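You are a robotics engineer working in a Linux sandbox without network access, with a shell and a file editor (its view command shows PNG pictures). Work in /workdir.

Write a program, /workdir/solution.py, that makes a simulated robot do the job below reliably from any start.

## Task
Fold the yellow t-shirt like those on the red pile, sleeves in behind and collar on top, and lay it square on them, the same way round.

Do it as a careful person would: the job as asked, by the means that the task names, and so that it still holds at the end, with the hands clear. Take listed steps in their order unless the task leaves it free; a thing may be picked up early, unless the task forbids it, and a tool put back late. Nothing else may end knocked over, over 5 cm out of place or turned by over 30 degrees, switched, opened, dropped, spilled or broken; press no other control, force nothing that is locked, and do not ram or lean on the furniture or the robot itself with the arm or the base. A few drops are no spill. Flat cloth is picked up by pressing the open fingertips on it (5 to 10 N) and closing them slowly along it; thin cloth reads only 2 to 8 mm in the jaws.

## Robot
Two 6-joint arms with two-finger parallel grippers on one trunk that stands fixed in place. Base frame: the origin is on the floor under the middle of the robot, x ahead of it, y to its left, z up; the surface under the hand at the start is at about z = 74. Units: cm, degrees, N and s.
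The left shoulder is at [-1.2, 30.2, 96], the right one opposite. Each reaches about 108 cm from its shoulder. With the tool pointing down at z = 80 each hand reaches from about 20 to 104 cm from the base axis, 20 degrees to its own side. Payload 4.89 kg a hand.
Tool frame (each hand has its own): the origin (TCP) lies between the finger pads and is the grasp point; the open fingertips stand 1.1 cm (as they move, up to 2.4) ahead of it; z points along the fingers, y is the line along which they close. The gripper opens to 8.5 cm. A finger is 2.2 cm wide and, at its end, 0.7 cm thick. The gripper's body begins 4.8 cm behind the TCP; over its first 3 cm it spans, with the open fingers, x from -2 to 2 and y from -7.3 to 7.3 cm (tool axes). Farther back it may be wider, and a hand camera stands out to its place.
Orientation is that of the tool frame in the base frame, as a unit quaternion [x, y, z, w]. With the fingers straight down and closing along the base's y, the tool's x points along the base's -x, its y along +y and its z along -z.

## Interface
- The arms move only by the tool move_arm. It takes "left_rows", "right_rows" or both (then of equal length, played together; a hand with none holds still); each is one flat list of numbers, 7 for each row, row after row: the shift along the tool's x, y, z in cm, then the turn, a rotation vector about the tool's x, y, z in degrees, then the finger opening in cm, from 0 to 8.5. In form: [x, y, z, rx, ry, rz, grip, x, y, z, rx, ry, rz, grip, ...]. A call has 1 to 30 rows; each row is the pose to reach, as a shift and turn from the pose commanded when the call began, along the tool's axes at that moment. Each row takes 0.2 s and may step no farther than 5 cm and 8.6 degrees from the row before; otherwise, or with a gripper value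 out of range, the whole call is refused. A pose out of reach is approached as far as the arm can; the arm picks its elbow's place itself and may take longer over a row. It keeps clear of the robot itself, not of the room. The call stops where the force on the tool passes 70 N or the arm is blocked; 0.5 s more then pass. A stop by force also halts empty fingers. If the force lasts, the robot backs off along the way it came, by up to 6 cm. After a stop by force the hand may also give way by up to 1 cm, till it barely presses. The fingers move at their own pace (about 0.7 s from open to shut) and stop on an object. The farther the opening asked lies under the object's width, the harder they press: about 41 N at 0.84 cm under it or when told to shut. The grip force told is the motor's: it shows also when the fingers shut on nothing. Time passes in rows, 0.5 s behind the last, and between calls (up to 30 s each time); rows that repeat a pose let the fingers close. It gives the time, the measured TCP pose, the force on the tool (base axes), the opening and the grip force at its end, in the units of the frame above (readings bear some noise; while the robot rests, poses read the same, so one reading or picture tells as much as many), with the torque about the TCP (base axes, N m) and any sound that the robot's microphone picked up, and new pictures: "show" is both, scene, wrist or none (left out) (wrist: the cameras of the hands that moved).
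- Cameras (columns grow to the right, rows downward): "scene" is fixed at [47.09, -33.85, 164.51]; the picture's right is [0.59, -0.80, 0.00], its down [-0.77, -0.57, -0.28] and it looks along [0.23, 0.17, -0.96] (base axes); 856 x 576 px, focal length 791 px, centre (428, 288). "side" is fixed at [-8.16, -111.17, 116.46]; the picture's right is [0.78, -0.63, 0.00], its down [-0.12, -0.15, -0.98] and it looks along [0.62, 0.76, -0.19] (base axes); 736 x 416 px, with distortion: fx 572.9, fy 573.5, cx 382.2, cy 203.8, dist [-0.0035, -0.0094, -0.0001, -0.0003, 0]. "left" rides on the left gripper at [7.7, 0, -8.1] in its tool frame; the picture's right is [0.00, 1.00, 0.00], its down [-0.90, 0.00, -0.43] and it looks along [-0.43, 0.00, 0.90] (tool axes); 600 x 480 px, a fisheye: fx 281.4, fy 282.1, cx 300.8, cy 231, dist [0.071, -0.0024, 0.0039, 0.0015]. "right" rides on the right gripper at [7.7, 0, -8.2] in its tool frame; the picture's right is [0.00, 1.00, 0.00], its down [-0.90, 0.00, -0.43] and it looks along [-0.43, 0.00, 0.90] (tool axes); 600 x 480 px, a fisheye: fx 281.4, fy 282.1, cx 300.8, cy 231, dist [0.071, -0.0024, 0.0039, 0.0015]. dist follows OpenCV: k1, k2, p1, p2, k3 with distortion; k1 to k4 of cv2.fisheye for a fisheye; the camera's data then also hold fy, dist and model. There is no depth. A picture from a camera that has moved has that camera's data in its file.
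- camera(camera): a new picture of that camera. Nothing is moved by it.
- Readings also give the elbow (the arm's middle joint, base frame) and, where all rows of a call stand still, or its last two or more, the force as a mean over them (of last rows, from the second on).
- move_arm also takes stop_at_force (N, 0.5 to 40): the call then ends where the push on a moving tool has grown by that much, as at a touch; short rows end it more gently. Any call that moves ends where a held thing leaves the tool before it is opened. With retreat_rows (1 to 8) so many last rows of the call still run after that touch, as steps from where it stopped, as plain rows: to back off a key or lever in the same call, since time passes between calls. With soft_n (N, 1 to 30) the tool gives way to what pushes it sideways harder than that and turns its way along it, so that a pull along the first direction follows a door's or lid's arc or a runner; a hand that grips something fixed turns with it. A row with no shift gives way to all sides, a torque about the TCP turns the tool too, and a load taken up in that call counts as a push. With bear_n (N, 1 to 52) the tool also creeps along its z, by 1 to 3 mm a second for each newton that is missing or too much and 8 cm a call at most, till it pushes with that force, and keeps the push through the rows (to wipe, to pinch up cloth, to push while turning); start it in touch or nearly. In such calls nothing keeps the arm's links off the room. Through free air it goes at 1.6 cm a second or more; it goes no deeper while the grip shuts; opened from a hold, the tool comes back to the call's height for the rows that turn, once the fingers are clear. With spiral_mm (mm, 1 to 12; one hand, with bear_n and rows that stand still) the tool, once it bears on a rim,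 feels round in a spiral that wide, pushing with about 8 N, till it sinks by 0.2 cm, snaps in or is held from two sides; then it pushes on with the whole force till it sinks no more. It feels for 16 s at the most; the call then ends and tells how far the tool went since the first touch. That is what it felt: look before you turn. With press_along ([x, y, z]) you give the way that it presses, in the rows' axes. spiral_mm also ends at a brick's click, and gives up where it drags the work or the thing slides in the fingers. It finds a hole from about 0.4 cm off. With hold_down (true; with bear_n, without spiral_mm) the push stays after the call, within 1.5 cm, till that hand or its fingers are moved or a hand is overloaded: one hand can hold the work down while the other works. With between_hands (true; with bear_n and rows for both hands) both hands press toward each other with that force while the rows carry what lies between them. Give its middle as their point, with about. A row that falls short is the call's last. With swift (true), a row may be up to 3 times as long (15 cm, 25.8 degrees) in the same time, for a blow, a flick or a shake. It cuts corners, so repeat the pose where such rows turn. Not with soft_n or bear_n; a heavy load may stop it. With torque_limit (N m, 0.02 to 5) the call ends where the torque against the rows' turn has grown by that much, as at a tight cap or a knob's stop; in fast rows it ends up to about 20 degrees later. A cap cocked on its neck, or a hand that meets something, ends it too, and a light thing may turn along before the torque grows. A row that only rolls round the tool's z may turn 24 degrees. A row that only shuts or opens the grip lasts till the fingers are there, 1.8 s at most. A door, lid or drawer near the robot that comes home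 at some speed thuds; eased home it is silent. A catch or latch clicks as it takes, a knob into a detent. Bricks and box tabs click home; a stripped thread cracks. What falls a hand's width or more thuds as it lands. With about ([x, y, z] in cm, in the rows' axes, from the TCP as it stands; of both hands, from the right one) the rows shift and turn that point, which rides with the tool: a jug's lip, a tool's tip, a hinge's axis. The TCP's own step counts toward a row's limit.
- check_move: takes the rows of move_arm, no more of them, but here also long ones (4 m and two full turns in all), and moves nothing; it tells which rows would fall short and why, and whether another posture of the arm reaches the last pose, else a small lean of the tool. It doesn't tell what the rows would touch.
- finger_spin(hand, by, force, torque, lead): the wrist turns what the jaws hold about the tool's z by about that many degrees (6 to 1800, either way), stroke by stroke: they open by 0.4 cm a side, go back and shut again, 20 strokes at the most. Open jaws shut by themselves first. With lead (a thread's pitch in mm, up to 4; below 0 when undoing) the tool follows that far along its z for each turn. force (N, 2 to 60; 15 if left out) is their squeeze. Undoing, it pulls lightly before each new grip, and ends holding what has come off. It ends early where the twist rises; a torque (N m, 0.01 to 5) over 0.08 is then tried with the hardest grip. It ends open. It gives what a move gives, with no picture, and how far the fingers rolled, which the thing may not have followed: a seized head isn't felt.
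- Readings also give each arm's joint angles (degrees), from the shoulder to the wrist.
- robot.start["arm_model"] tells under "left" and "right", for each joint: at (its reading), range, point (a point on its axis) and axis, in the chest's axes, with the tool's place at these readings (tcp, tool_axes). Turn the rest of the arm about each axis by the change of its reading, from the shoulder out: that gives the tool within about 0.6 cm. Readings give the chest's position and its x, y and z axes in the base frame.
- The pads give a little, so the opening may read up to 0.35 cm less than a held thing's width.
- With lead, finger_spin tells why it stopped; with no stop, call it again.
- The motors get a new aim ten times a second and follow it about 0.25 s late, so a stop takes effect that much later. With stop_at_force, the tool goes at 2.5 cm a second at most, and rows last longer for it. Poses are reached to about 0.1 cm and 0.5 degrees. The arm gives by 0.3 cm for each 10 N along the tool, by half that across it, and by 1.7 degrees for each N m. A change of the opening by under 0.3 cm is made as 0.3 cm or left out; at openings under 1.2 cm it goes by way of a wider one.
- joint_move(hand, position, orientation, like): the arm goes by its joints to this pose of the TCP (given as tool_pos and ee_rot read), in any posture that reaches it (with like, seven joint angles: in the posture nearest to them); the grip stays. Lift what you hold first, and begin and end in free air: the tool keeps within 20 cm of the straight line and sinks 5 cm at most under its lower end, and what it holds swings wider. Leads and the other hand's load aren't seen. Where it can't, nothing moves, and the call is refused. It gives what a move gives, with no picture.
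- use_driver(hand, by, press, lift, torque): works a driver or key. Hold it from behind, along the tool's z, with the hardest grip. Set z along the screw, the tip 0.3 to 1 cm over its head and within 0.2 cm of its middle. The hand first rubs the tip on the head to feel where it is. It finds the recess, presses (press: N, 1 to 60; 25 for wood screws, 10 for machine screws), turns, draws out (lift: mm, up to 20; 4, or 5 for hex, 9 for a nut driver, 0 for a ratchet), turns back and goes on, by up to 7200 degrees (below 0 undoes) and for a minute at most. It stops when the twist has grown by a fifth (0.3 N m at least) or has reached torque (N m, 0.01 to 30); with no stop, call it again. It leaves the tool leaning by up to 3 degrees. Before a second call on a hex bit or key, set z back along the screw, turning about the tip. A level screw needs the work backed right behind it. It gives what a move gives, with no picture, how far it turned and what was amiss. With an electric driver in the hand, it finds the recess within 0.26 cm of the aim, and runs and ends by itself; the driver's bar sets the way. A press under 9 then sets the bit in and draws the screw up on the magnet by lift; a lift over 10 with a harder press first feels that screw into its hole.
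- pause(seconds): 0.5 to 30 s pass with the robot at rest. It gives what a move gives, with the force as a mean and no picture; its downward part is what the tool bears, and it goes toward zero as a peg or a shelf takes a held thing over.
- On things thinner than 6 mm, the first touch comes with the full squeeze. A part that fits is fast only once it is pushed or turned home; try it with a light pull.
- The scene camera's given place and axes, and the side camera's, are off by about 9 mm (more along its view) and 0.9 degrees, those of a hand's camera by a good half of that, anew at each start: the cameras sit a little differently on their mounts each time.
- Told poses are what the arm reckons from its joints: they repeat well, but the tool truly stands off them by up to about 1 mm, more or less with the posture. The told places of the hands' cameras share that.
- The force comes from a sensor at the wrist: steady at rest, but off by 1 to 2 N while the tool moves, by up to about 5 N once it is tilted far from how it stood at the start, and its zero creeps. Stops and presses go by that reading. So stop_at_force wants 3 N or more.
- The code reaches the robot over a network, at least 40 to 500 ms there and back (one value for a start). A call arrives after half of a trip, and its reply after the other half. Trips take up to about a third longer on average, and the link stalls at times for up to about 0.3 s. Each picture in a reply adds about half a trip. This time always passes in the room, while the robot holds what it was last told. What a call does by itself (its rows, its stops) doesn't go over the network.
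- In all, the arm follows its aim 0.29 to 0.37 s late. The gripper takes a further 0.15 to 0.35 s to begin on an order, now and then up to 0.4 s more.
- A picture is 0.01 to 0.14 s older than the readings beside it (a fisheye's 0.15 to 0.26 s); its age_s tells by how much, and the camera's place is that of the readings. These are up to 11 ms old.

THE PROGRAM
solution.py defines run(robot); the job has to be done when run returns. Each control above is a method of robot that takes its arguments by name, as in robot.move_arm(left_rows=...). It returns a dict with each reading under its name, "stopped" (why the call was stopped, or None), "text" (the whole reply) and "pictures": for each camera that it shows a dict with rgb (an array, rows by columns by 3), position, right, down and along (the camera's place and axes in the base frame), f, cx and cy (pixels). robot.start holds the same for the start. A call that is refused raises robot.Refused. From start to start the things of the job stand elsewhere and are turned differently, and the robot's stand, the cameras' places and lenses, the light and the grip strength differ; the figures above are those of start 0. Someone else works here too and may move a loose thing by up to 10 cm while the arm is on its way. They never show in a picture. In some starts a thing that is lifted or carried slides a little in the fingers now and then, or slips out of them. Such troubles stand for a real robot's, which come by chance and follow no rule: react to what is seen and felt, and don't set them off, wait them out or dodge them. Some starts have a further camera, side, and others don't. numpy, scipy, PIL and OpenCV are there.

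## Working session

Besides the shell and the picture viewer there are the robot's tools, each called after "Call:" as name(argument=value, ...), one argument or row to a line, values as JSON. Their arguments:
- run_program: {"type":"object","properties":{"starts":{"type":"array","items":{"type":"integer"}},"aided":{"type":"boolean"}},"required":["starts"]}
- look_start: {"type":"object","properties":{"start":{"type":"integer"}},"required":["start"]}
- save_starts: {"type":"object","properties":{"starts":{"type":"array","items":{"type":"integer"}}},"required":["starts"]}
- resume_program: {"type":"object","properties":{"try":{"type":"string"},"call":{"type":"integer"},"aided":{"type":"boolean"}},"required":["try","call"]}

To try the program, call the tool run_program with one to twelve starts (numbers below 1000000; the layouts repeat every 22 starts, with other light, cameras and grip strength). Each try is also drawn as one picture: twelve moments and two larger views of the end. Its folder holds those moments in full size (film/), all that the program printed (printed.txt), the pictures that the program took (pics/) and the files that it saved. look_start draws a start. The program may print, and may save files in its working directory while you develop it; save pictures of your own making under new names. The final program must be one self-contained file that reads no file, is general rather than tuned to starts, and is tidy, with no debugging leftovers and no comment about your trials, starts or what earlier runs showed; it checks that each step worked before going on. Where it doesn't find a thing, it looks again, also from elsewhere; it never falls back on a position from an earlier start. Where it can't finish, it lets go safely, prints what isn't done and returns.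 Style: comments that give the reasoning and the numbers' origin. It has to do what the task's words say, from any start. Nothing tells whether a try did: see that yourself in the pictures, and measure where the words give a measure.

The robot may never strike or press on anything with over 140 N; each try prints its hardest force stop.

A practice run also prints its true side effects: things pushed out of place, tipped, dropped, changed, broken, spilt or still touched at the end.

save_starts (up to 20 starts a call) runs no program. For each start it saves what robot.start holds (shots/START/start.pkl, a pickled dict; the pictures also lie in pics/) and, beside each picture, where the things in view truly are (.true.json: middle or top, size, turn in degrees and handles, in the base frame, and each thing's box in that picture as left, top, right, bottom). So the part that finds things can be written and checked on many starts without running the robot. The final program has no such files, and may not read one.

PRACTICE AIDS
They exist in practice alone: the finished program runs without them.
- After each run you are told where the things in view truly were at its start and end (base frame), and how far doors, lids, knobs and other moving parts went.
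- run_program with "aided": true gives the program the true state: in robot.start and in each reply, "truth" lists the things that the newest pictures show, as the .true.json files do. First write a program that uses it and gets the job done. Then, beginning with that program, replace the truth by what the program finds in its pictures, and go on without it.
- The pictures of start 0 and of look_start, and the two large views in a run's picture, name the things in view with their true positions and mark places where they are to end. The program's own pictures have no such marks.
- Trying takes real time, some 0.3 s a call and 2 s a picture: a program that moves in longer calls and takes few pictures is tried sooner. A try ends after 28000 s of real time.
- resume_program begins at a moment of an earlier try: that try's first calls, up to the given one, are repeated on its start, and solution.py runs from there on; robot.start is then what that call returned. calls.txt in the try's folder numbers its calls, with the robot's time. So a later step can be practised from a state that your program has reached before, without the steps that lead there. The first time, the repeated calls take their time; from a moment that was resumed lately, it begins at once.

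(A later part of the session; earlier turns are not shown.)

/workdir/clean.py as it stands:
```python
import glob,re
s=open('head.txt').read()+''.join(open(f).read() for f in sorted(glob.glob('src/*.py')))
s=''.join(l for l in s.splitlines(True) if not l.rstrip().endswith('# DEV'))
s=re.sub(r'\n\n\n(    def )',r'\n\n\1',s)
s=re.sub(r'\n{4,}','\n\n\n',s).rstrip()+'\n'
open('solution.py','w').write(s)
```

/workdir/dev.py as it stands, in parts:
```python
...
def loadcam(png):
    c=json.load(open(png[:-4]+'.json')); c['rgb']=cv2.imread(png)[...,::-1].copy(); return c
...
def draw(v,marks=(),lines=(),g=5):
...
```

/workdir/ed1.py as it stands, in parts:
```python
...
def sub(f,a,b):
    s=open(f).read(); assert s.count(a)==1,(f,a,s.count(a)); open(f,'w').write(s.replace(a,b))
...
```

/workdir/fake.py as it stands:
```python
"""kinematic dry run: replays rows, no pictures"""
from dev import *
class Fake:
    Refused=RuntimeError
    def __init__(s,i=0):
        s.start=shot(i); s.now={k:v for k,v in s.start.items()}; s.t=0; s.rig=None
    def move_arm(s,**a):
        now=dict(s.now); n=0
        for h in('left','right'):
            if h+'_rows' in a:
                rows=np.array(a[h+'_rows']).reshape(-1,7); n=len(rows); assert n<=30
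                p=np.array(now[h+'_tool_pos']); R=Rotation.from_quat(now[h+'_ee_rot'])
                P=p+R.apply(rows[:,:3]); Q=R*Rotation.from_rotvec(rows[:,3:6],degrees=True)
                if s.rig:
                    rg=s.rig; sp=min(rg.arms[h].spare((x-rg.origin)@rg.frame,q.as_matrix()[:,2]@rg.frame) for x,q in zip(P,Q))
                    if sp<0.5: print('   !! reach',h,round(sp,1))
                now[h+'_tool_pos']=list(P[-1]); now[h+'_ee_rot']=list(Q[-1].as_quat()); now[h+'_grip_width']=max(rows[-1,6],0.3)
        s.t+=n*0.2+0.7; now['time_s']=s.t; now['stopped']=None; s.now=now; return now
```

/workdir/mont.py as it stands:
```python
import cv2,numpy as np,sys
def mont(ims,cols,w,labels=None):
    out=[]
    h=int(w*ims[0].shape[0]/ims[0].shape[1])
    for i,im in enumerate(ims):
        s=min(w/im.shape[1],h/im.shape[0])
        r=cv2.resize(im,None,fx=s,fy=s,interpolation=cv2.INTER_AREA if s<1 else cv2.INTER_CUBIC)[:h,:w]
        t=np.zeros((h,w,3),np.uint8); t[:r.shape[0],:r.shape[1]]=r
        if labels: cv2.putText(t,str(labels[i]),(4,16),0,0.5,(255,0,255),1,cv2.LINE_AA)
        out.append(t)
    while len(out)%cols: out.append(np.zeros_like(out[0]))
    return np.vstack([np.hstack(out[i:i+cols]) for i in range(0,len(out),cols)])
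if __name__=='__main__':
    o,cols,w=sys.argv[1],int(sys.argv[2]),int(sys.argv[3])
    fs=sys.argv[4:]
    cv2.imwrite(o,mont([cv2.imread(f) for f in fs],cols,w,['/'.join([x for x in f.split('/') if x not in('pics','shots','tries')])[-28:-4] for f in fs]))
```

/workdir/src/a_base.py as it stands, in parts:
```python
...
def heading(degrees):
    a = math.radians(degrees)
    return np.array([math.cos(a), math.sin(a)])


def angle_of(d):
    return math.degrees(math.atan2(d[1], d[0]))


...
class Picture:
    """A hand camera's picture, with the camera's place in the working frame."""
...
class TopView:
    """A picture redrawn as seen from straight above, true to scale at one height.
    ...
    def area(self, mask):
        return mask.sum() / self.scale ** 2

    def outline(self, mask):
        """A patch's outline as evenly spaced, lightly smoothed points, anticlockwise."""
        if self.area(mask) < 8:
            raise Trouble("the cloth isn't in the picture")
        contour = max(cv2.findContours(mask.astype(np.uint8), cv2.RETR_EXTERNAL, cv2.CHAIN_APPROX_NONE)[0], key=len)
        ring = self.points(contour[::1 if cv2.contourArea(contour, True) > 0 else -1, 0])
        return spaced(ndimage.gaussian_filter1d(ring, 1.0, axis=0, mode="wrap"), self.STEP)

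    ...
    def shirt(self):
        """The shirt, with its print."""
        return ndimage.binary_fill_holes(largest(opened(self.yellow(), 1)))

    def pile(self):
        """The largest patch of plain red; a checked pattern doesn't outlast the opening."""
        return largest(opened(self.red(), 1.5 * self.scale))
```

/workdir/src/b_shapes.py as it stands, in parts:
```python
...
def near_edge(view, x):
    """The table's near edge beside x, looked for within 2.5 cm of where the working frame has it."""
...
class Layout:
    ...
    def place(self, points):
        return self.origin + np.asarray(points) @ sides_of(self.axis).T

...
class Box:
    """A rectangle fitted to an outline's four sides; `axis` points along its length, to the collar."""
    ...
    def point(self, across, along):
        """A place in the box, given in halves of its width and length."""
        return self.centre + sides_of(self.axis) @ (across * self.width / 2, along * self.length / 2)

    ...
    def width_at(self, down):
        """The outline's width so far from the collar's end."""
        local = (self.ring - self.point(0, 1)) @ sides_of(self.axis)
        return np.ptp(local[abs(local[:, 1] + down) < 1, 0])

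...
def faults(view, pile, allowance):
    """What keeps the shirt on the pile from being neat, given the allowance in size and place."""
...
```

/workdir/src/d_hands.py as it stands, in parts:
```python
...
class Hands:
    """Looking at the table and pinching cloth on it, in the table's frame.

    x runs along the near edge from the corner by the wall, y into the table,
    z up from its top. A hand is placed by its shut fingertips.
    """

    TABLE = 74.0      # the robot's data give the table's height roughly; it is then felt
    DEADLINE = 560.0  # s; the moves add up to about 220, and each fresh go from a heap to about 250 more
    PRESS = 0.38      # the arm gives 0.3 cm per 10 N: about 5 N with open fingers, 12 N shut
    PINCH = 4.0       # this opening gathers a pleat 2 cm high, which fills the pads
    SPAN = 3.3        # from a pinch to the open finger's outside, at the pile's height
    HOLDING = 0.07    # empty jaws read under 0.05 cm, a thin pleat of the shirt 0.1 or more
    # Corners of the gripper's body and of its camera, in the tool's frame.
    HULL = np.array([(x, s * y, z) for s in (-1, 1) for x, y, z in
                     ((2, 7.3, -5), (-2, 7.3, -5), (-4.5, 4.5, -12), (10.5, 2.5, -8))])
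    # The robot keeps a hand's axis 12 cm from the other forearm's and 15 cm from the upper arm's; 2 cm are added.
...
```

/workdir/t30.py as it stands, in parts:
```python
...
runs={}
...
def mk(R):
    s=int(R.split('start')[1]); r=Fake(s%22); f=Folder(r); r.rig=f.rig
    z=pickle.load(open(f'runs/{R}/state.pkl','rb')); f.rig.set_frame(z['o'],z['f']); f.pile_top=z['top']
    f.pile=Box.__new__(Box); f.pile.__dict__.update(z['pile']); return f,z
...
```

View /workdir/v/b.png

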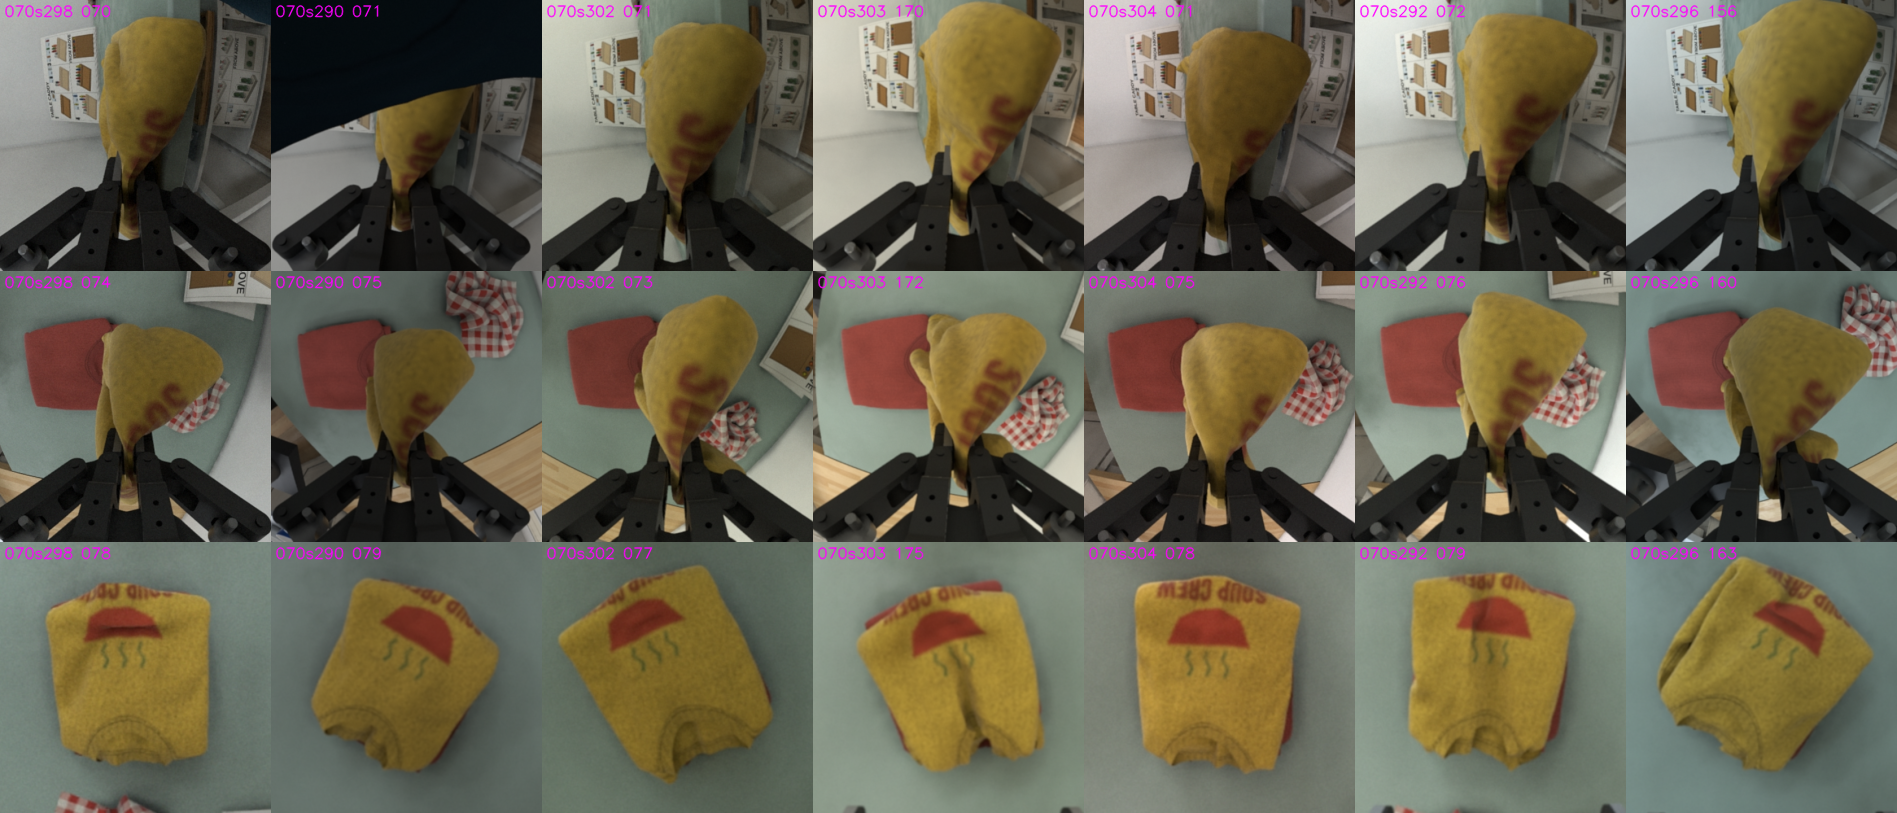

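View /workdir/v/a.png

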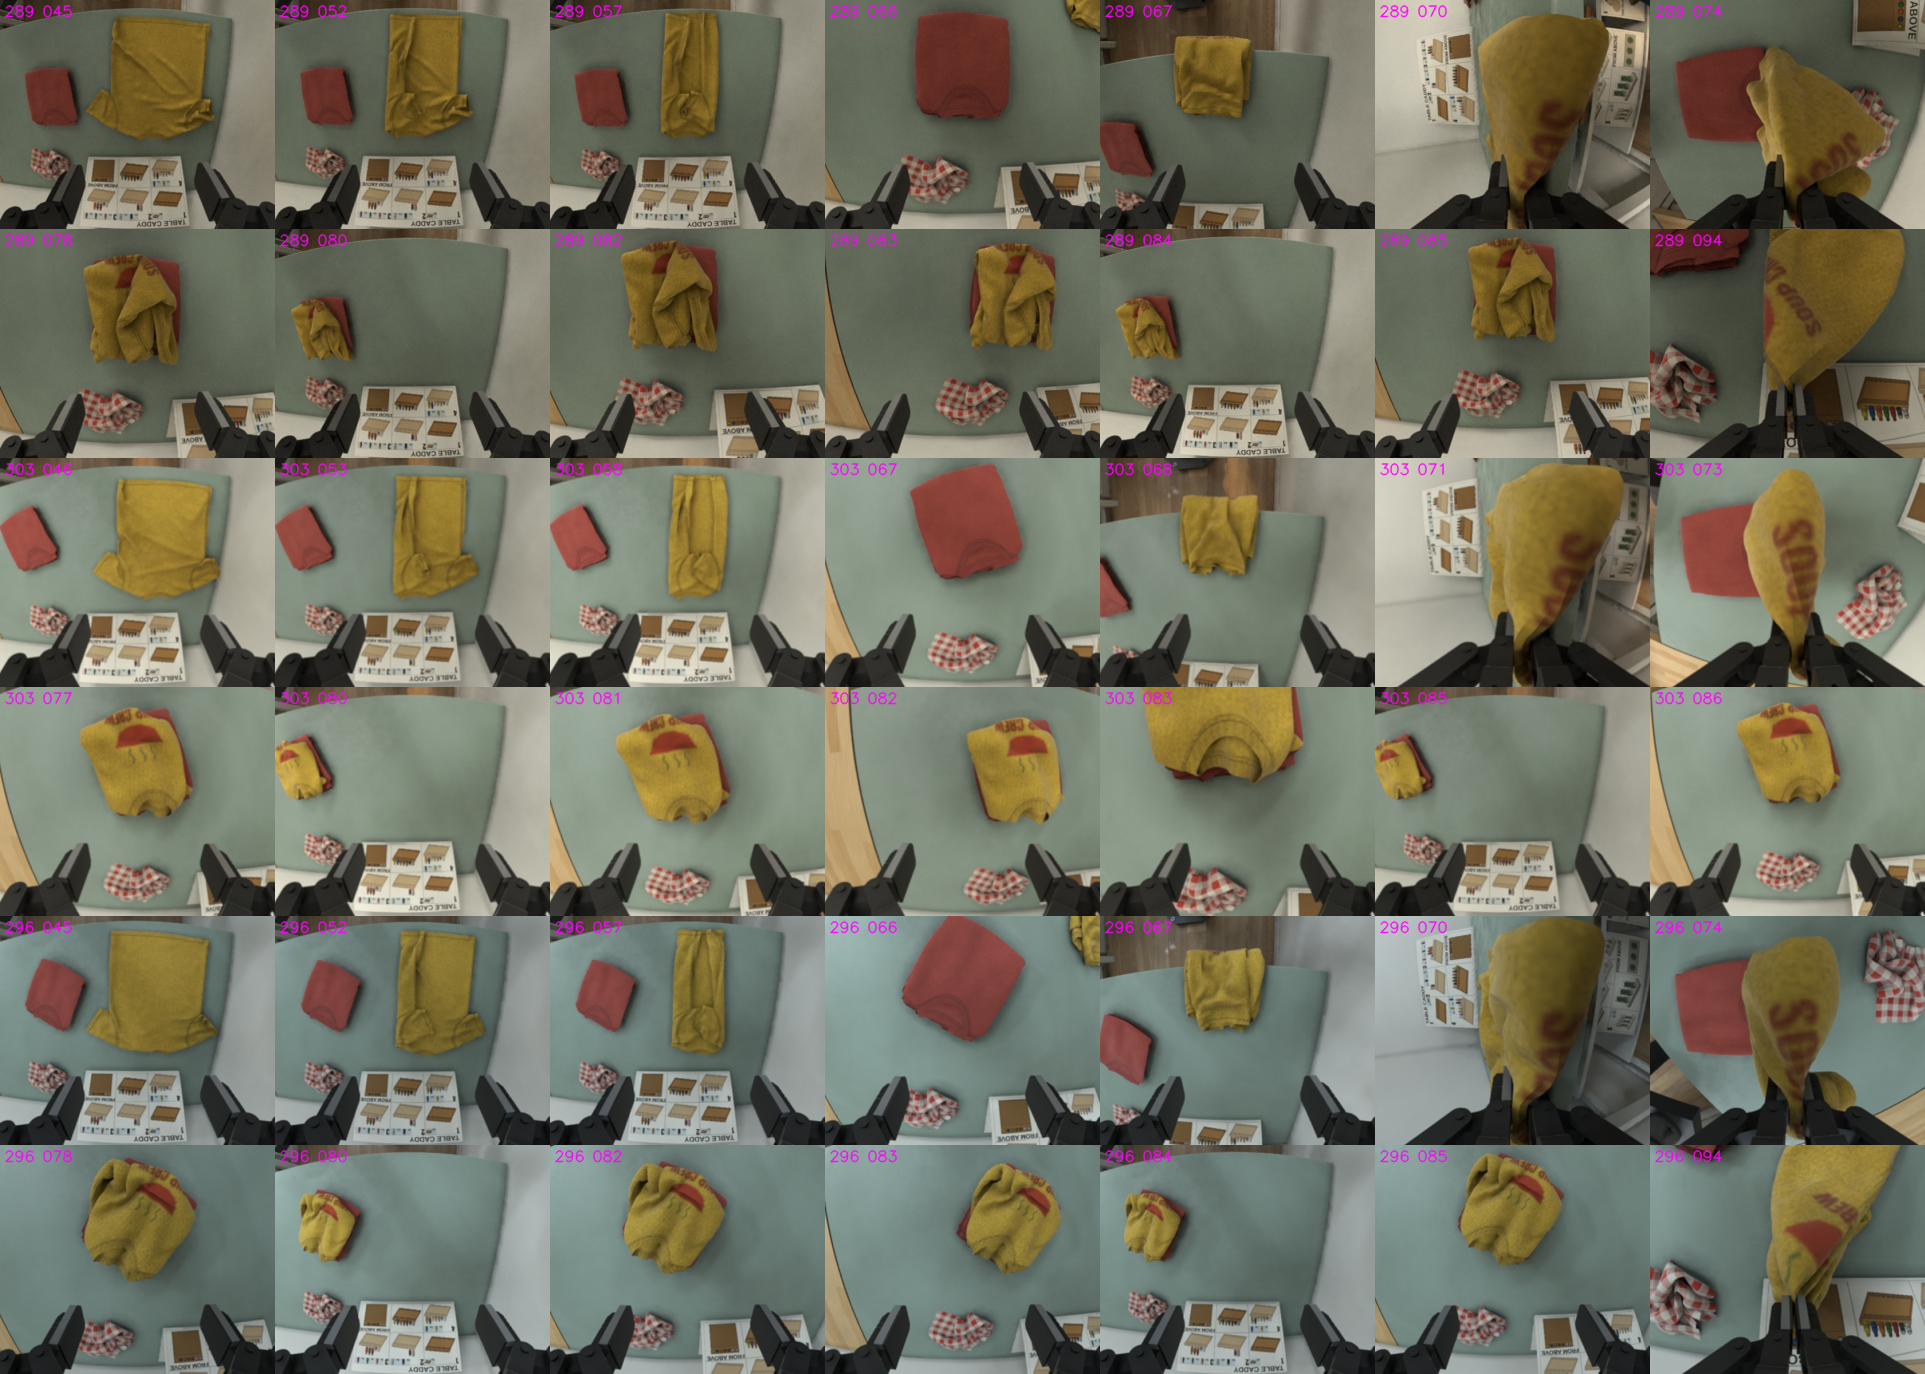

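```bash
cd /workdir; for d in runs/070_*; do echo $d $(stat -c %y $(ls -tr $d/pics/*.png | head -1) | cut -c12-19) $(stat -c %y $(ls -tr $d/pics/*.png | tail -1) | cut -c12-19) $(stat -c %w $d | cut -c12-19); done; nproc
cat > t40.py <<'EOF'
from t30 import *
import dev
dev.log=lambda *a:None
ims=[];lab=[];ims2=[]
for d in sorted(glob.glob('runs/070_*'))+sorted(glob.glob('runs/069_*'))+sorted(glob.glob('runs/06[67]_*')):
    R=d[5:]; s=int(R.split('start')[1]); f,z=mk(R if os.path.exists(d+'/state.pkl') else runs[s%22])
    P=[(p,Picture(loadcam(p),z['o'],z['f'])) for p in sorted(glob.glob(d+'/pics/*_right.png'))[8:]]
    for k,(p,pic) in enumerate(P):
        if abs(pic.place[2]-46.5)<2.5 and pic.place[0]<32 and pic.place[1]<6 and k+3<len(P):
            v=TopView(pic,(-4,-16),(64,36),1.5,8.0)
            if not 300<v.area(v.shirt())<600: continue
            b=Box(v.outline(v.shirt()),heading(90)); e=near_edge(v,b.centre[0])
            r=b.ring; w=lambda y:np.ptp(r[abs(r[:,1]-e-y)<1,0]) if (abs(r[:,1]-e-y)<1).any() else 0
            vs=TopView(P[k-2][1],(-4,-8),(100,64),0.3,5.0); st=Box(vs.outline(vs.shirt()),heading(90))
            fin=P[k+3][1]; vf=TopView(fin,f.pile.centre-24,f.pile.centre+24,f.pile_top+1.2,10.)
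            import io,contextlib
            with contextlib.redirect_stdout(io.StringIO()):
                try: fl=faults(vf,f.pile,2.5)
                except Exception as x: fl=['?']
            print(R[-12:],p[-13:-10],'strip ax %.0f'%angle_of(st.axis),np.array([st.width_at(x) for x in (8,14,20,26,34,42)]).round(1),'packet',np.array([w(y) for y in (-2,0,2,6,11)]).round(1),'len %.1f hang %.1f'%(b.length,b.point(0,1)[1]-e-0.5),fl)
            if R[:3]=='070': ims.append(draw(v,g=10)[60:380,int((b.centre[0]+4)*8)-130:int((b.centre[0]+4)*8)+130]); lab.append(R[-3:]+' '+p[-13:-10]); ims2.append(cv2.resize(draw(vf,g=50)[60:420,90:390],(260,320)))
cv2.imwrite('v/a.png',mont(ims+ims2,len(ims),190,lab+lab))
EOF
timeout 100 python3 t40.py
```

```text
runs/070_start289 00:00:00 00:00:00 03:46:38
runs/070_start290 00:00:00 00:00:00 03:48:20
runs/070_start292 00:00:00 00:00:00 03:46:40
runs/070_start296 00:00:00 00:00:00 03:47:18
runs/070_start298 00:00:00 00:00:00 03:47:33
runs/070_start302 00:00:00 00:00:00 03:47:16
runs/070_start303 00:00:00 00:00:00 03:47:12
runs/070_start304 00:00:00 00:00:00 03:47:22
2
070_start289 067 strip ax 88 [21.3 21.4 21.  20.3 19.2 18.4] packet [20.7 20.9 21.2 21.2 21. ] len 21.9 hang 17.8 ['its edges', 'its corners', 'creases', 'a hidden front', 'its collar']
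070_start290 068 strip ax 83 [20.7 19.9 19.6 19.3 18.9 17.8] packet [19.5 19.9 20.1 20.5 20.8] len 22.0 hang 17.3 []
070_start292 069 strip ax 88 [20.2 19.9 20.  19.7 19.  17.6] packet [20.  20.2 20.1 19.9 19.7] len 22.8 hang 18.5 []
070_start296 067 strip ax 90 [21.  20.  19.1 18.4 17.6 16.2] packet [21.2 21.5 21.6 21.1 21. ] len 22.2 hang 18.1 ['its corners', 'creases']
070_start296 154 strip ax 88 [20.1 19.8 19.8 19.7 18.9 16.1] packet [20.4 21.1 21.6 22.  22.1] len 21.7 hang 17.4 []
070_start298 067 strip ax 89 [22.  21.2 20.6 19.6 17.6 17. ] packet [20.3 20.6 20.7 21.2 21.5] len 22.0 hang 18.1 []
070_start302 068 strip ax 85 [21.3 20.8 20.  19.8 19.2 18.3] packet [20.2 20.3 20.7 21.1 21.1] len 23.6 hang 19.2 ['its extent']
070_start303 068 strip ax 88 [21.6 21.5 21.3 21.  19.8 18.8] packet [20.9 21.  21.1 21.1 20.8] len 21.8 hang 17.7 ['its corners']
070_start303 167 strip ax 89 [21.4 21.4 21.4 21.6 21.2 19.8] packet [22.3 22.6 22.2 21.8 20.9] len 21.6 hang 17.1 []
070_start304 068 strip ax 89 [21.2 20.4 19.2 18.7 17.6 16.9] packet [19.2 19.5 20.  20.8 20.8] len 22.8 hang 18.2 []
069_start278 075 strip ax 90 [20.2 19.2 19.6 19.4 18.4 17.8] packet [19.3 19.6 19.6 20.  21.2] len 21.8 hang 17.4 []
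069_start279 069 strip ax 87 [20.5 20.  19.6 19.3 18.5 17.4] packet [19.5 19.8 20.  20.1 20.3] len 21.2 hang 17.1 []
069_start283 081 strip ax 92 [19.7 19.7 19.8 19.8 19.5 18.6] packet [20.  20.2 20.5 21.1 21.6] len 23.0 hang 19.3 []
066_start176 066 strip ax 93 [20.1 19.  17.5 17.5 17.3 17.3] packet [18.9 20.  20.3 20.4 19.9] len 19.2 hang 14.8 ['its size', 'its edges', 'its place']
066_start177 075 strip ax 91 [20.4 19.9 19.8 19.5 18.6 18. ] packet [20.1 20.5 20.7 21.  20.6] len 21.8 hang 17.8 []
066_start181 066 strip ax 93 [21.3 20.6 20.1 19.3 17.8 17.5] packet [20.7 21.  20.9 20.9 20.7] len 21.4 hang 17.1 ['its corners']
066_start181 146 strip ax 91 [20.6 20.2 20.4 20.  18.8 16.6] packet [20.1 20.3 20.4 20.4 20.1] len 20.8 hang 16.3 ['its corners', 'creases']
066_start183 067 strip ax 87 [20.8 20.9 20.9 20.7 20.  18.9] packet [20.5 20.8 20.8 20.9 20.8] len 21.7 hang 17.8 []
066_start184 067 strip ax 89 [20.6 20.2 19.4 19.6 19.2 18.3] packet [19.8 20.2 20.4 20.5 20.1] len 21.2 hang 17.0 ['its size']
066_start184 154 strip ax 88 [20.6 20.2 19.7 19.4 18.5 17.9] packet [19.5 20.1 20.4 20.4 20.4] len 21.2 hang 17.1 []
066_start186 065 strip ax 90 [20.  19.8 19.6 19.6 18.5 18.3] packet [20.1 20.1 20.  20.  19.9] len 21.4 hang 17.0 []
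066_start189 066 strip ax 95 [19.  18.7 18.3 17.8 17.8 17.3] packet [18.1 18.4 18.4 18.6 18.5] len 21.7 hang 17.5 []
066_start197 065 strip ax 95 [20.3 19.5 18.5 17.4 16.3 15.8] packet [19.8 20.8 20.7 19.6 18. ] len 18.8 hang 14.9 ['its edges', 'its place', 'a part that sticks out', 'its corners']
066_start197 146 strip ax 95 [19.9 19.8 19.4 18.9 17.6 17.4] packet [19.1 19.7 19.5 19.1 19.1] len 19.2 hang 15.0 ['a part that sticks out']
067_start198 076 strip ax 90 [20.6 20.  19.4 19.4 19.  18.1] packet [20.1 20.  20.  20.1 20.2] len 22.7 hang 18.2 []
067_start200 069 strip ax 87 [21.6 20.7 20.1 19.8 18.8 18.1] packet [20.5 20.7 21.  21.2 21.2] len 21.6 hang 17.4 ['its size', 'its extent']
067_start200 146 strip ax 91 [21.3 20.8 20.8 20.4 19.4 18.9] packet [21.1 21.6 21.7 21.3 21.1] len 22.7 hang 18.7 []
067_start203 068 strip ax 89 [20.7 20.4 20.6 20.2 18.  17.4] packet [20.8 20.7 20.6 20.6 20.8] len 22.5 hang 18.4 []
067_start206 068 strip ax 93 [21.7 21.  19.9 18.5 18.1 17.2] packet [20.5 20.8 20.9 21.1 21.4] len 22.6 hang 18.3 []
067_start209 082 strip ax 92 [21.9 21.4 21.  20.  19.  17.6] packet [20.5 20.9 20.9 21.1 21.4] len 21.7 hang 17.4 []
067_start211 067 strip ax 90 [20.6 20.4 20.  19.8 19.2 18. ] packet [20.1 20.2 20.1 20.4 20.4] len 22.0 hang 17.7 []
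067_start219 075 strip ax 91 [20.6 19.8 18.8 17.6 16.6 15.9] packet [19.6 20.  19.9 20.1 20.4] len 22.9 hang 18.2 ['its extent']
```

View /workdir/v/a.png

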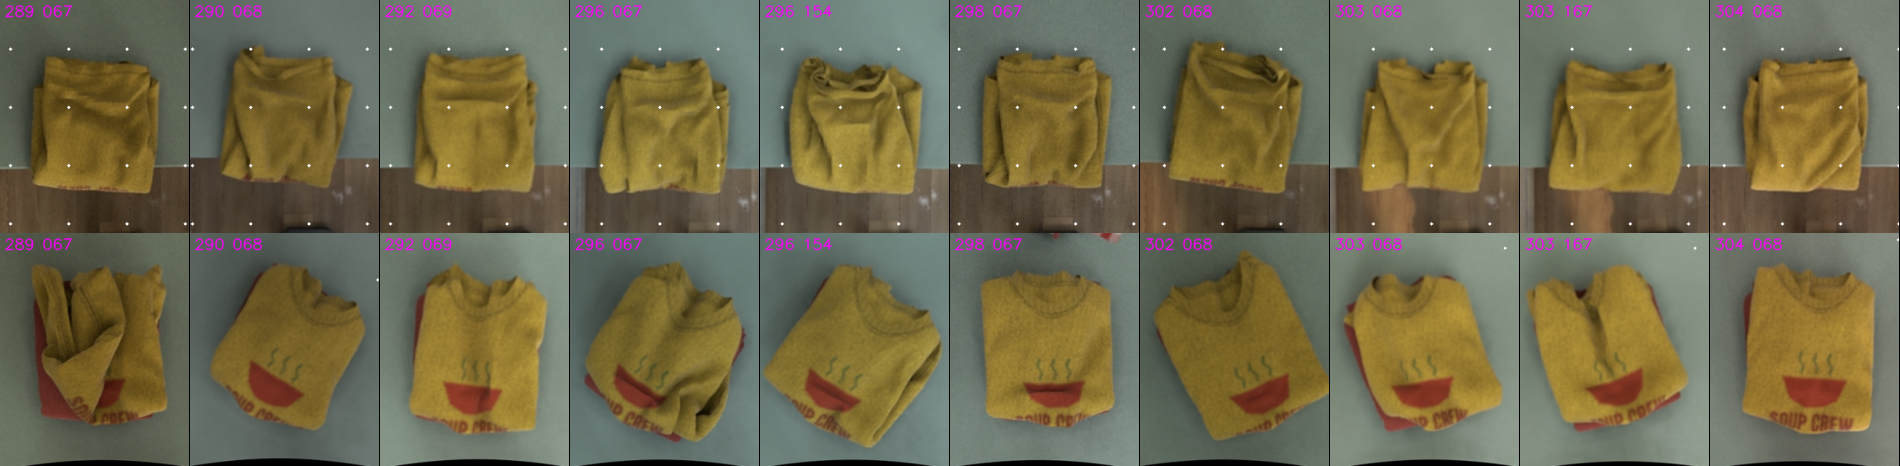

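```bash
cd /workdir; for d in runs/06[6789]_*; do grep "^final" $d/printed.txt | sed -E "s/final \[[^]]*\] //; s/'a part.*'its corners'/c/; s/, 'a hidden.*//" | sed "s/^/${d#runs/} $(grep '^pile' $d/log.txt | head -1 | awk '{printf "%.1f", $(NF-1)}') /"; done | cut -c1-150; grep -n "half_widths" -A4 src/f_fold.py | head -6
```

```text
066_start176 20.3 -3.6 -1.5 {'its size': 3.6, 'its extent': -1.0, 'its edges': 4.1, 'its place': 3.8, c: 3.2, 'creases': 5.8
066_start177 20.2 -0.5 0.2 {'its size': 0.5, 'its extent': 0.6, 'its edges': 1.0, 'its place': 1.5, c: 2.9, 'creases': 1.4
066_start181 20.3 -0.6 1.2 {'its size': 1.2, 'its extent': 2.6, 'its edges': 0.7, 'its place': 2.0, c: 4.1, 'creases': 0.9
066_start181 20.3 -0.2 0.0 {'its size': 0.2, 'its extent': 1.6, 'its edges': 1.1, 'its place': 2.1, c: 3.9, 'creases': 19.3
066_start183 20.2 -1.0 0.3 {'its size': 1.0, 'its extent': 1.5, 'its edges': 1.2, 'its place': 1.7, c: 2.6, 'creases': 1.9
066_start184 20.3 -2.8 0.9 {'its size': 2.8, 'its extent': 2.2, 'its edges': 1.6, 'its place': 1.6, c: 3.2, 'creases': 2.7
066_start184 20.3 -1.3 0.9 {'its size': 1.3, 'its extent': 1.8, 'its edges': 0.8, 'its place': 1.4, c: 3.6, 'creases': 2.9
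066_start186 20.3 -2.2 0.8 {'its size': 2.2, 'its extent': 2.1, 'its edges': 1.6, 'its place': 1.4, c: 3.5, 'creases': 1.7
066_start189 20.3 -1.0 0.3 {'its size': 1.0, 'its extent': 1.0, 'its edges': 1.2, 'its place': 1.6, c: 1.2, 'creases': 1.4
066_start197 20.3 -1.8 -1.9 {'its size': 1.9, 'its extent': 2.1, 'its edges': 4.0, 'its place': 4.0, c: 3.8, 'creases': 9.4
066_start197 20.3 -1.8 -1.0 {'its size': 1.8, 'its extent': 1.8, 'its edges': 2.6, 'its place': 2.2, c: 3.4, 'creases': 5.7
067_start198 20.3 -1.0 0.0 {'its size': 1.0, 'its extent': 1.0, 'its edges': 1.1, 'its place': 2.1, c: 2.4, 'creases': 0.5
067_start200 20.4 -1.2 2.5 {'its size': 2.5, 'its extent': 3.3, 'its edges': 2.8, 'its place': 3.0, c: 3.5, 'creases': 1.3
067_start200 20.4 -1.0 1.0 {'its size': 1.0, 'its extent': 2.2, 'its edges': 1.0, 'its place': 1.5, c: 2.8, 'creases': 1.6
067_start203 20.3 0.8 0.8 {'its size': 0.8, 'its extent': 1.6, 'its edges': 1.2, 'its place': 1.7, c: 3.6, 'creases': 5.1
067_start206 20.3 -1.3 0.6 {'its size': 1.3, 'its extent': 0.8, 'its edges': 1.2, 'its place': 0.8, c: 2.9, 'creases': 1.2
067_start209 20.5 -1.0 0.3 {'its size': 1.0, 'its extent': 0.8, 'its edges': 1.6, 'its place': 1.4, c: 2.7, 'creases': 1.1
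067_start211 20.2 -1.1 0.8 {'its size': 1.1, 'its extent': 1.6, 'its edges': 1.2, 'its place': 1.3, c: 3.1, 'creases': 0.3
067_start219 20.2 -2.0 0.8 {'its size': 2.0, 'its extent': 2.3, 'its edges': 1.2, 'its place': 1.6, c: 2.9, 'creases': 0.6
068_start207 20.3 -0.8 1.1 {'its size': 1.1, 'its extent': 2.1, 'its edges': 0.9, 'its place': 1.3, c: 2.9, 'creases': 0.7
068_start218 20.3 -0.7 0.5 {'its size': 0.7, 'its extent': 1.6, 'its edges': 0.8, 'its place': 1.0, c: 2.5, 'creases': 1.8
068_start225 20.3 -0.4 1.0 {'its size': 1.0, 'its extent': 2.2, 'its edges': 0.8, 'its place': 1.3, c: 2.2, 'creases': 1.5
068_start234 20.1 -1.5 1.1 {'its size': 1.5, 'its extent': 2.4, 'its edges': 1.1, 'its place': 1.6, c: 2.9, 'creases': 1.4
069_start278 20.3 -1.8 0.2 {'its size': 1.8, 'its extent': 1.1, 'its edges': 1.2, 'its place': 1.2, c: 2.1, 'creases': 0.9
069_start279 20.4 -1.2 0.4 {'its size': 1.2, 'its extent': 1.4, 'its edges': 0.7, 'its place': 1.0, c: 2.3, 'creases': 1.6
069_start283 20.3 -1.1 1.1 {'its size': 1.1, 'its extent': 2.0, 'its edges': 1.3, 'its place': 1.6, c: 2.3, 'creases': 0.2
13:    def half_widths(self):
14-        """At the hem and at the cuff. The strip is to widen upward, since a packet that hangs from its fold
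15-        narrows at the shoulders, and its wings flop over if the fold is wider than 21 cm."""
16-        return {"left": self.pile.width / 2 - 1.0, "right": self.pile.width / 2 - 0.45}
17-
--
```

```bash
cd /workdir; cat > e.py <<'EOF'
from ed1 import sub, between
A,D,E,F='src/a_base.py','src/d_hands.py','src/e_spread.py','src/f_fold.py'
sub(F,'{"left": self.pile.width / 2 - 1.0, "right": self.pile.width / 2 - 0.45}','{"left": self.pile.width / 2 - 1.1, "right": self.pile.width / 2 - 0.63}')
sub(D,'DEADLINE = 560.0 ','DEADLINE = 340.0 ')
EOF
python3 e.py; python3 clean.py; python3 t38.py | head -1; diff old/solution_070.py solution.py
```

```text
chain ok 98.7
704c704
<     DEADLINE = 560.0  # s; the moves add up to about 220, and each fresh go from a heap to about 250 more
---
>     DEADLINE = 340.0  # s; the moves add up to about 220, and each fresh go from a heap to about 250 more
1250c1250
<         return {"left": self.pile.width / 2 - 1.0, "right": self.pile.width / 2 - 0.45}
---
>         return {"left": self.pile.width / 2 - 1.1, "right": self.pile.width / 2 - 0.63}
```

Call:
run_program(
  starts=[311,308,321,328],
)

```text
start 311: the program ran to its end; ended at 222 s after 53 calls; force stops 0; side effects: none; picture: runs/071_start311/film.png
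truly, at the start (base frame, cm): yellow t-shirt middle [76.5, -38.4, 76.6], its own corners (two of the hem, then the upper outer ends) [[70.5, -38.6, 74.6], [74.6, -35.2, 74.2], [76.2, -41.9, 74.1], [81.6, -24.7, 74.7]], the middle of its top edge [81.6, -36.3, 74.2], 20% lying open; folded red t-shirt middle [54.9, -69.7, 77.1], turned -135.0 degrees; folded red t-shirt middle [55.0, -70.9, 75.0], turned -138.0 degrees
truly, at the end (base frame, cm): yellow t-shirt middle [53.5, -69.4, 79.8], its own corners (two of the hem, then the upper outer ends) [[61.9, -76.6, 79.0], [58.0, -82.6, 79.4], [56.0, -66.7, 79.2], [51.6, -72.3, 80.2]], the middle of its top edge [61.3, -78.3, 79.5], 25% lying open; folded red t-shirt middle [54.9, -69.7, 77.1], turned -135.0 degrees; folded red t-shirt middle [55.0, -70.9, 75.0], turned -138.0 degrees; checked napkin middle [72.6, -99.1, 75.5], its own corners [[73.4, -94.4, 74.1], [81.9, -95.2, 74.1], [82.6, -106.0, 74.1], [59.1, -98.8, 74.1]], 33% lying open
The yellow shirt lies folded on the pile.

start 308: the program ran to its end; ended at 213 s after 53 calls; force stops 0; side effects: none; picture: runs/071_start308/film.png
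truly, at the start (base frame, cm): yellow t-shirt middle [69.9, -32.2, 76.6], its own corners (two of the hem, then the upper outer ends) [[64.9, -28.9, 74.6], [70.3, -28.5, 74.2], [67.7, -34.9, 74.1], [82.0, -24.0, 74.7]], the middle of its top edge [75.3, -33.4, 74.2], 20% lying open; folded red t-shirt middle [45.0, -61.6, 77.1], turned -137.0 degrees; folded red t-shirt middle [44.9, -63.0, 75.0], turned -140.0 degrees
truly, at the end (base frame, cm): yellow t-shirt middle [43.3, -60.4, 80.0], its own corners (two of the hem, then the upper outer ends) [[52.8, -69.8, 79.7], [48.3, -68.8, 80.0], [45.5, -59.1, 80.9], [42.8, -63.0, 80.9]], the middle of its top edge [50.8, -69.2, 82.0], 25% lying open; folded red t-shirt middle [45.0, -61.6, 77.1], turned -137.0 degrees; folded red t-shirt middle [44.9, -63.0, 75.0], turned -140.0 degrees
The yellow shirt lies folded on the pile.

start 321: the program ran to its end; ended at 220 s after 52 calls; force stops 0; side effects: none; picture: runs/071_start321/film.png
truly, at the start (base frame, cm): yellow t-shirt middle [74.4, -40.3, 76.6], its own corners (two of the hem, then the upper outer ends) [[69.0, -37.7, 74.6], [74.3, -36.6, 74.2], [72.5, -43.2, 74.1], [85.3, -30.6, 74.7]], the middle of its top edge [79.9, -40.8, 74.2], 20% lying open; folded red t-shirt middle [53.0, -67.1, 77.1], turned -125.0 degrees; folded red t-shirt middle [54.0, -68.0, 75.0], turned -128.0 degrees
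truly, at the end (base frame, cm): yellow t-shirt middle [52.0, -67.3, 80.3], its own corners (two of the hem, then the upper outer ends) [[64.2, -71.9, 78.9], [58.8, -76.4, 79.0], [53.5, -66.5, 81.9], [50.8, -70.9, 81.0]], the middle of its top edge [60.7, -74.2, 81.3], 24% lying open; folded red t-shirt middle [53.0, -67.1, 77.1], turned -125.0 degrees; folded red t-shirt middle [54.0, -68.0, 75.0], turned -128.0 degrees
The yellow shirt lies folded on the pile.

start 328: the program ran to its end; ended at 212 s after 52 calls; force stops 0; side effects: none; picture: runs/071_start328/film.png
truly, at the start (base frame, cm): yellow t-shirt middle [82.3, -35.9, 76.6], its own corners (two of the hem, then the upper outer ends) [[76.3, -35.1, 74.6], [81.0, -32.4, 74.2], [81.4, -39.3, 74.1], [89.4, -23.2, 74.7]], the middle of its top edge [87.6, -34.6, 74.2], 21% lying open; folded red t-shirt middle [57.8, -72.6, 77.1], turned -103.0 degrees; folded red t-shirt middle [58.6, -73.5, 75.0], turned -106.0 degrees
truly, at the end (base frame, cm): yellow t-shirt middle [57.8, -72.9, 80.3], its own corners (two of the hem, then the upper outer ends) [[69.6, -73.1, 78.5], [66.0, -80.3, 79.6], [59.1, -70.6, 80.8], [58.1, -75.7, 79.2]], the middle of its top edge [68.7, -75.5, 79.0], 23% lying open; folded red t-shirt middle [57.8, -72.6, 77.1], turned -103.0 degrees; folded red t-shirt middle [58.6, -73.5, 75.0], turned -106.0 degrees; checked napkin middle [76.2, -95.6, 75.5], its own corners [[76.9, -90.8, 74.1], [85.4, -91.6, 74.1], [86.1, -102.5, 74.1], [62.6, -95.3, 74.1]], 33% lying open
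The yellow shirt lies folded on the pile.
```

```bash
cd /workdir; cp solution.py old/solution_071.py; sed -i "s#glob.glob('runs/070_\*'))+sorted(glob.glob('runs/069_\*'))+sorted(glob.glob('runs/06\[67\]_\*'))#glob.glob('runs/071_*'))#; s/=='070'/=='071'/; s/len(ims),190/len(ims),300/" t40.py; python3 t40.py; cp v/a.png v/b.png; ls runs/071_start311/film | tail -4; python3 - <<'EOF'
import cv2,glob
from mont import mont
ims=[];lab=[]
for R in ('071_start311','071_start308','071_start321','071_start328','070_start303','070_start296'):
    im=cv2.imread(f'runs/{R}/film.png'); h,w=im.shape[:2]; print(im.shape)
    ims.append(im[int(h*0.55):]); lab.append(R)
cv2.imwrite('v/a.png',mont(ims,2,950,lab))
EOF
```

```text
071_start308 069 strip ax 88 [20.8 20.4 19.9 19.6 18.2 17.6] packet [19.6 20.  20.1 20.3 20.3] len 22.2 hang 17.9 []
071_start311 068 strip ax 89 [20.2 19.8 19.4 19.3 18.4 17.8] packet [19.  19.5 19.5 19.5 19.5] len 21.3 hang 17.0 []
071_start321 068 strip ax 90 [21.  19.9 19.8 19.2 17.5 16.6] packet [19.9 20.3 20.4 20.5 20.4] len 22.1 hang 18.2 []
071_start328 068 strip ax 87 [21.2 20.6 20.3 20.  18.9 17.6] packet [19.6 20.  20.3 20.9 21.2] len 22.7 hang 17.9 []
08_146s.png
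09_166s.png
10_202s.png
11_222s.png
(1000, 1280, 3)
(1000, 1280, 3)
(1000, 1280, 3)
(1000, 1280, 3)
(1000, 1280, 3)
(1000, 1280, 3)
```

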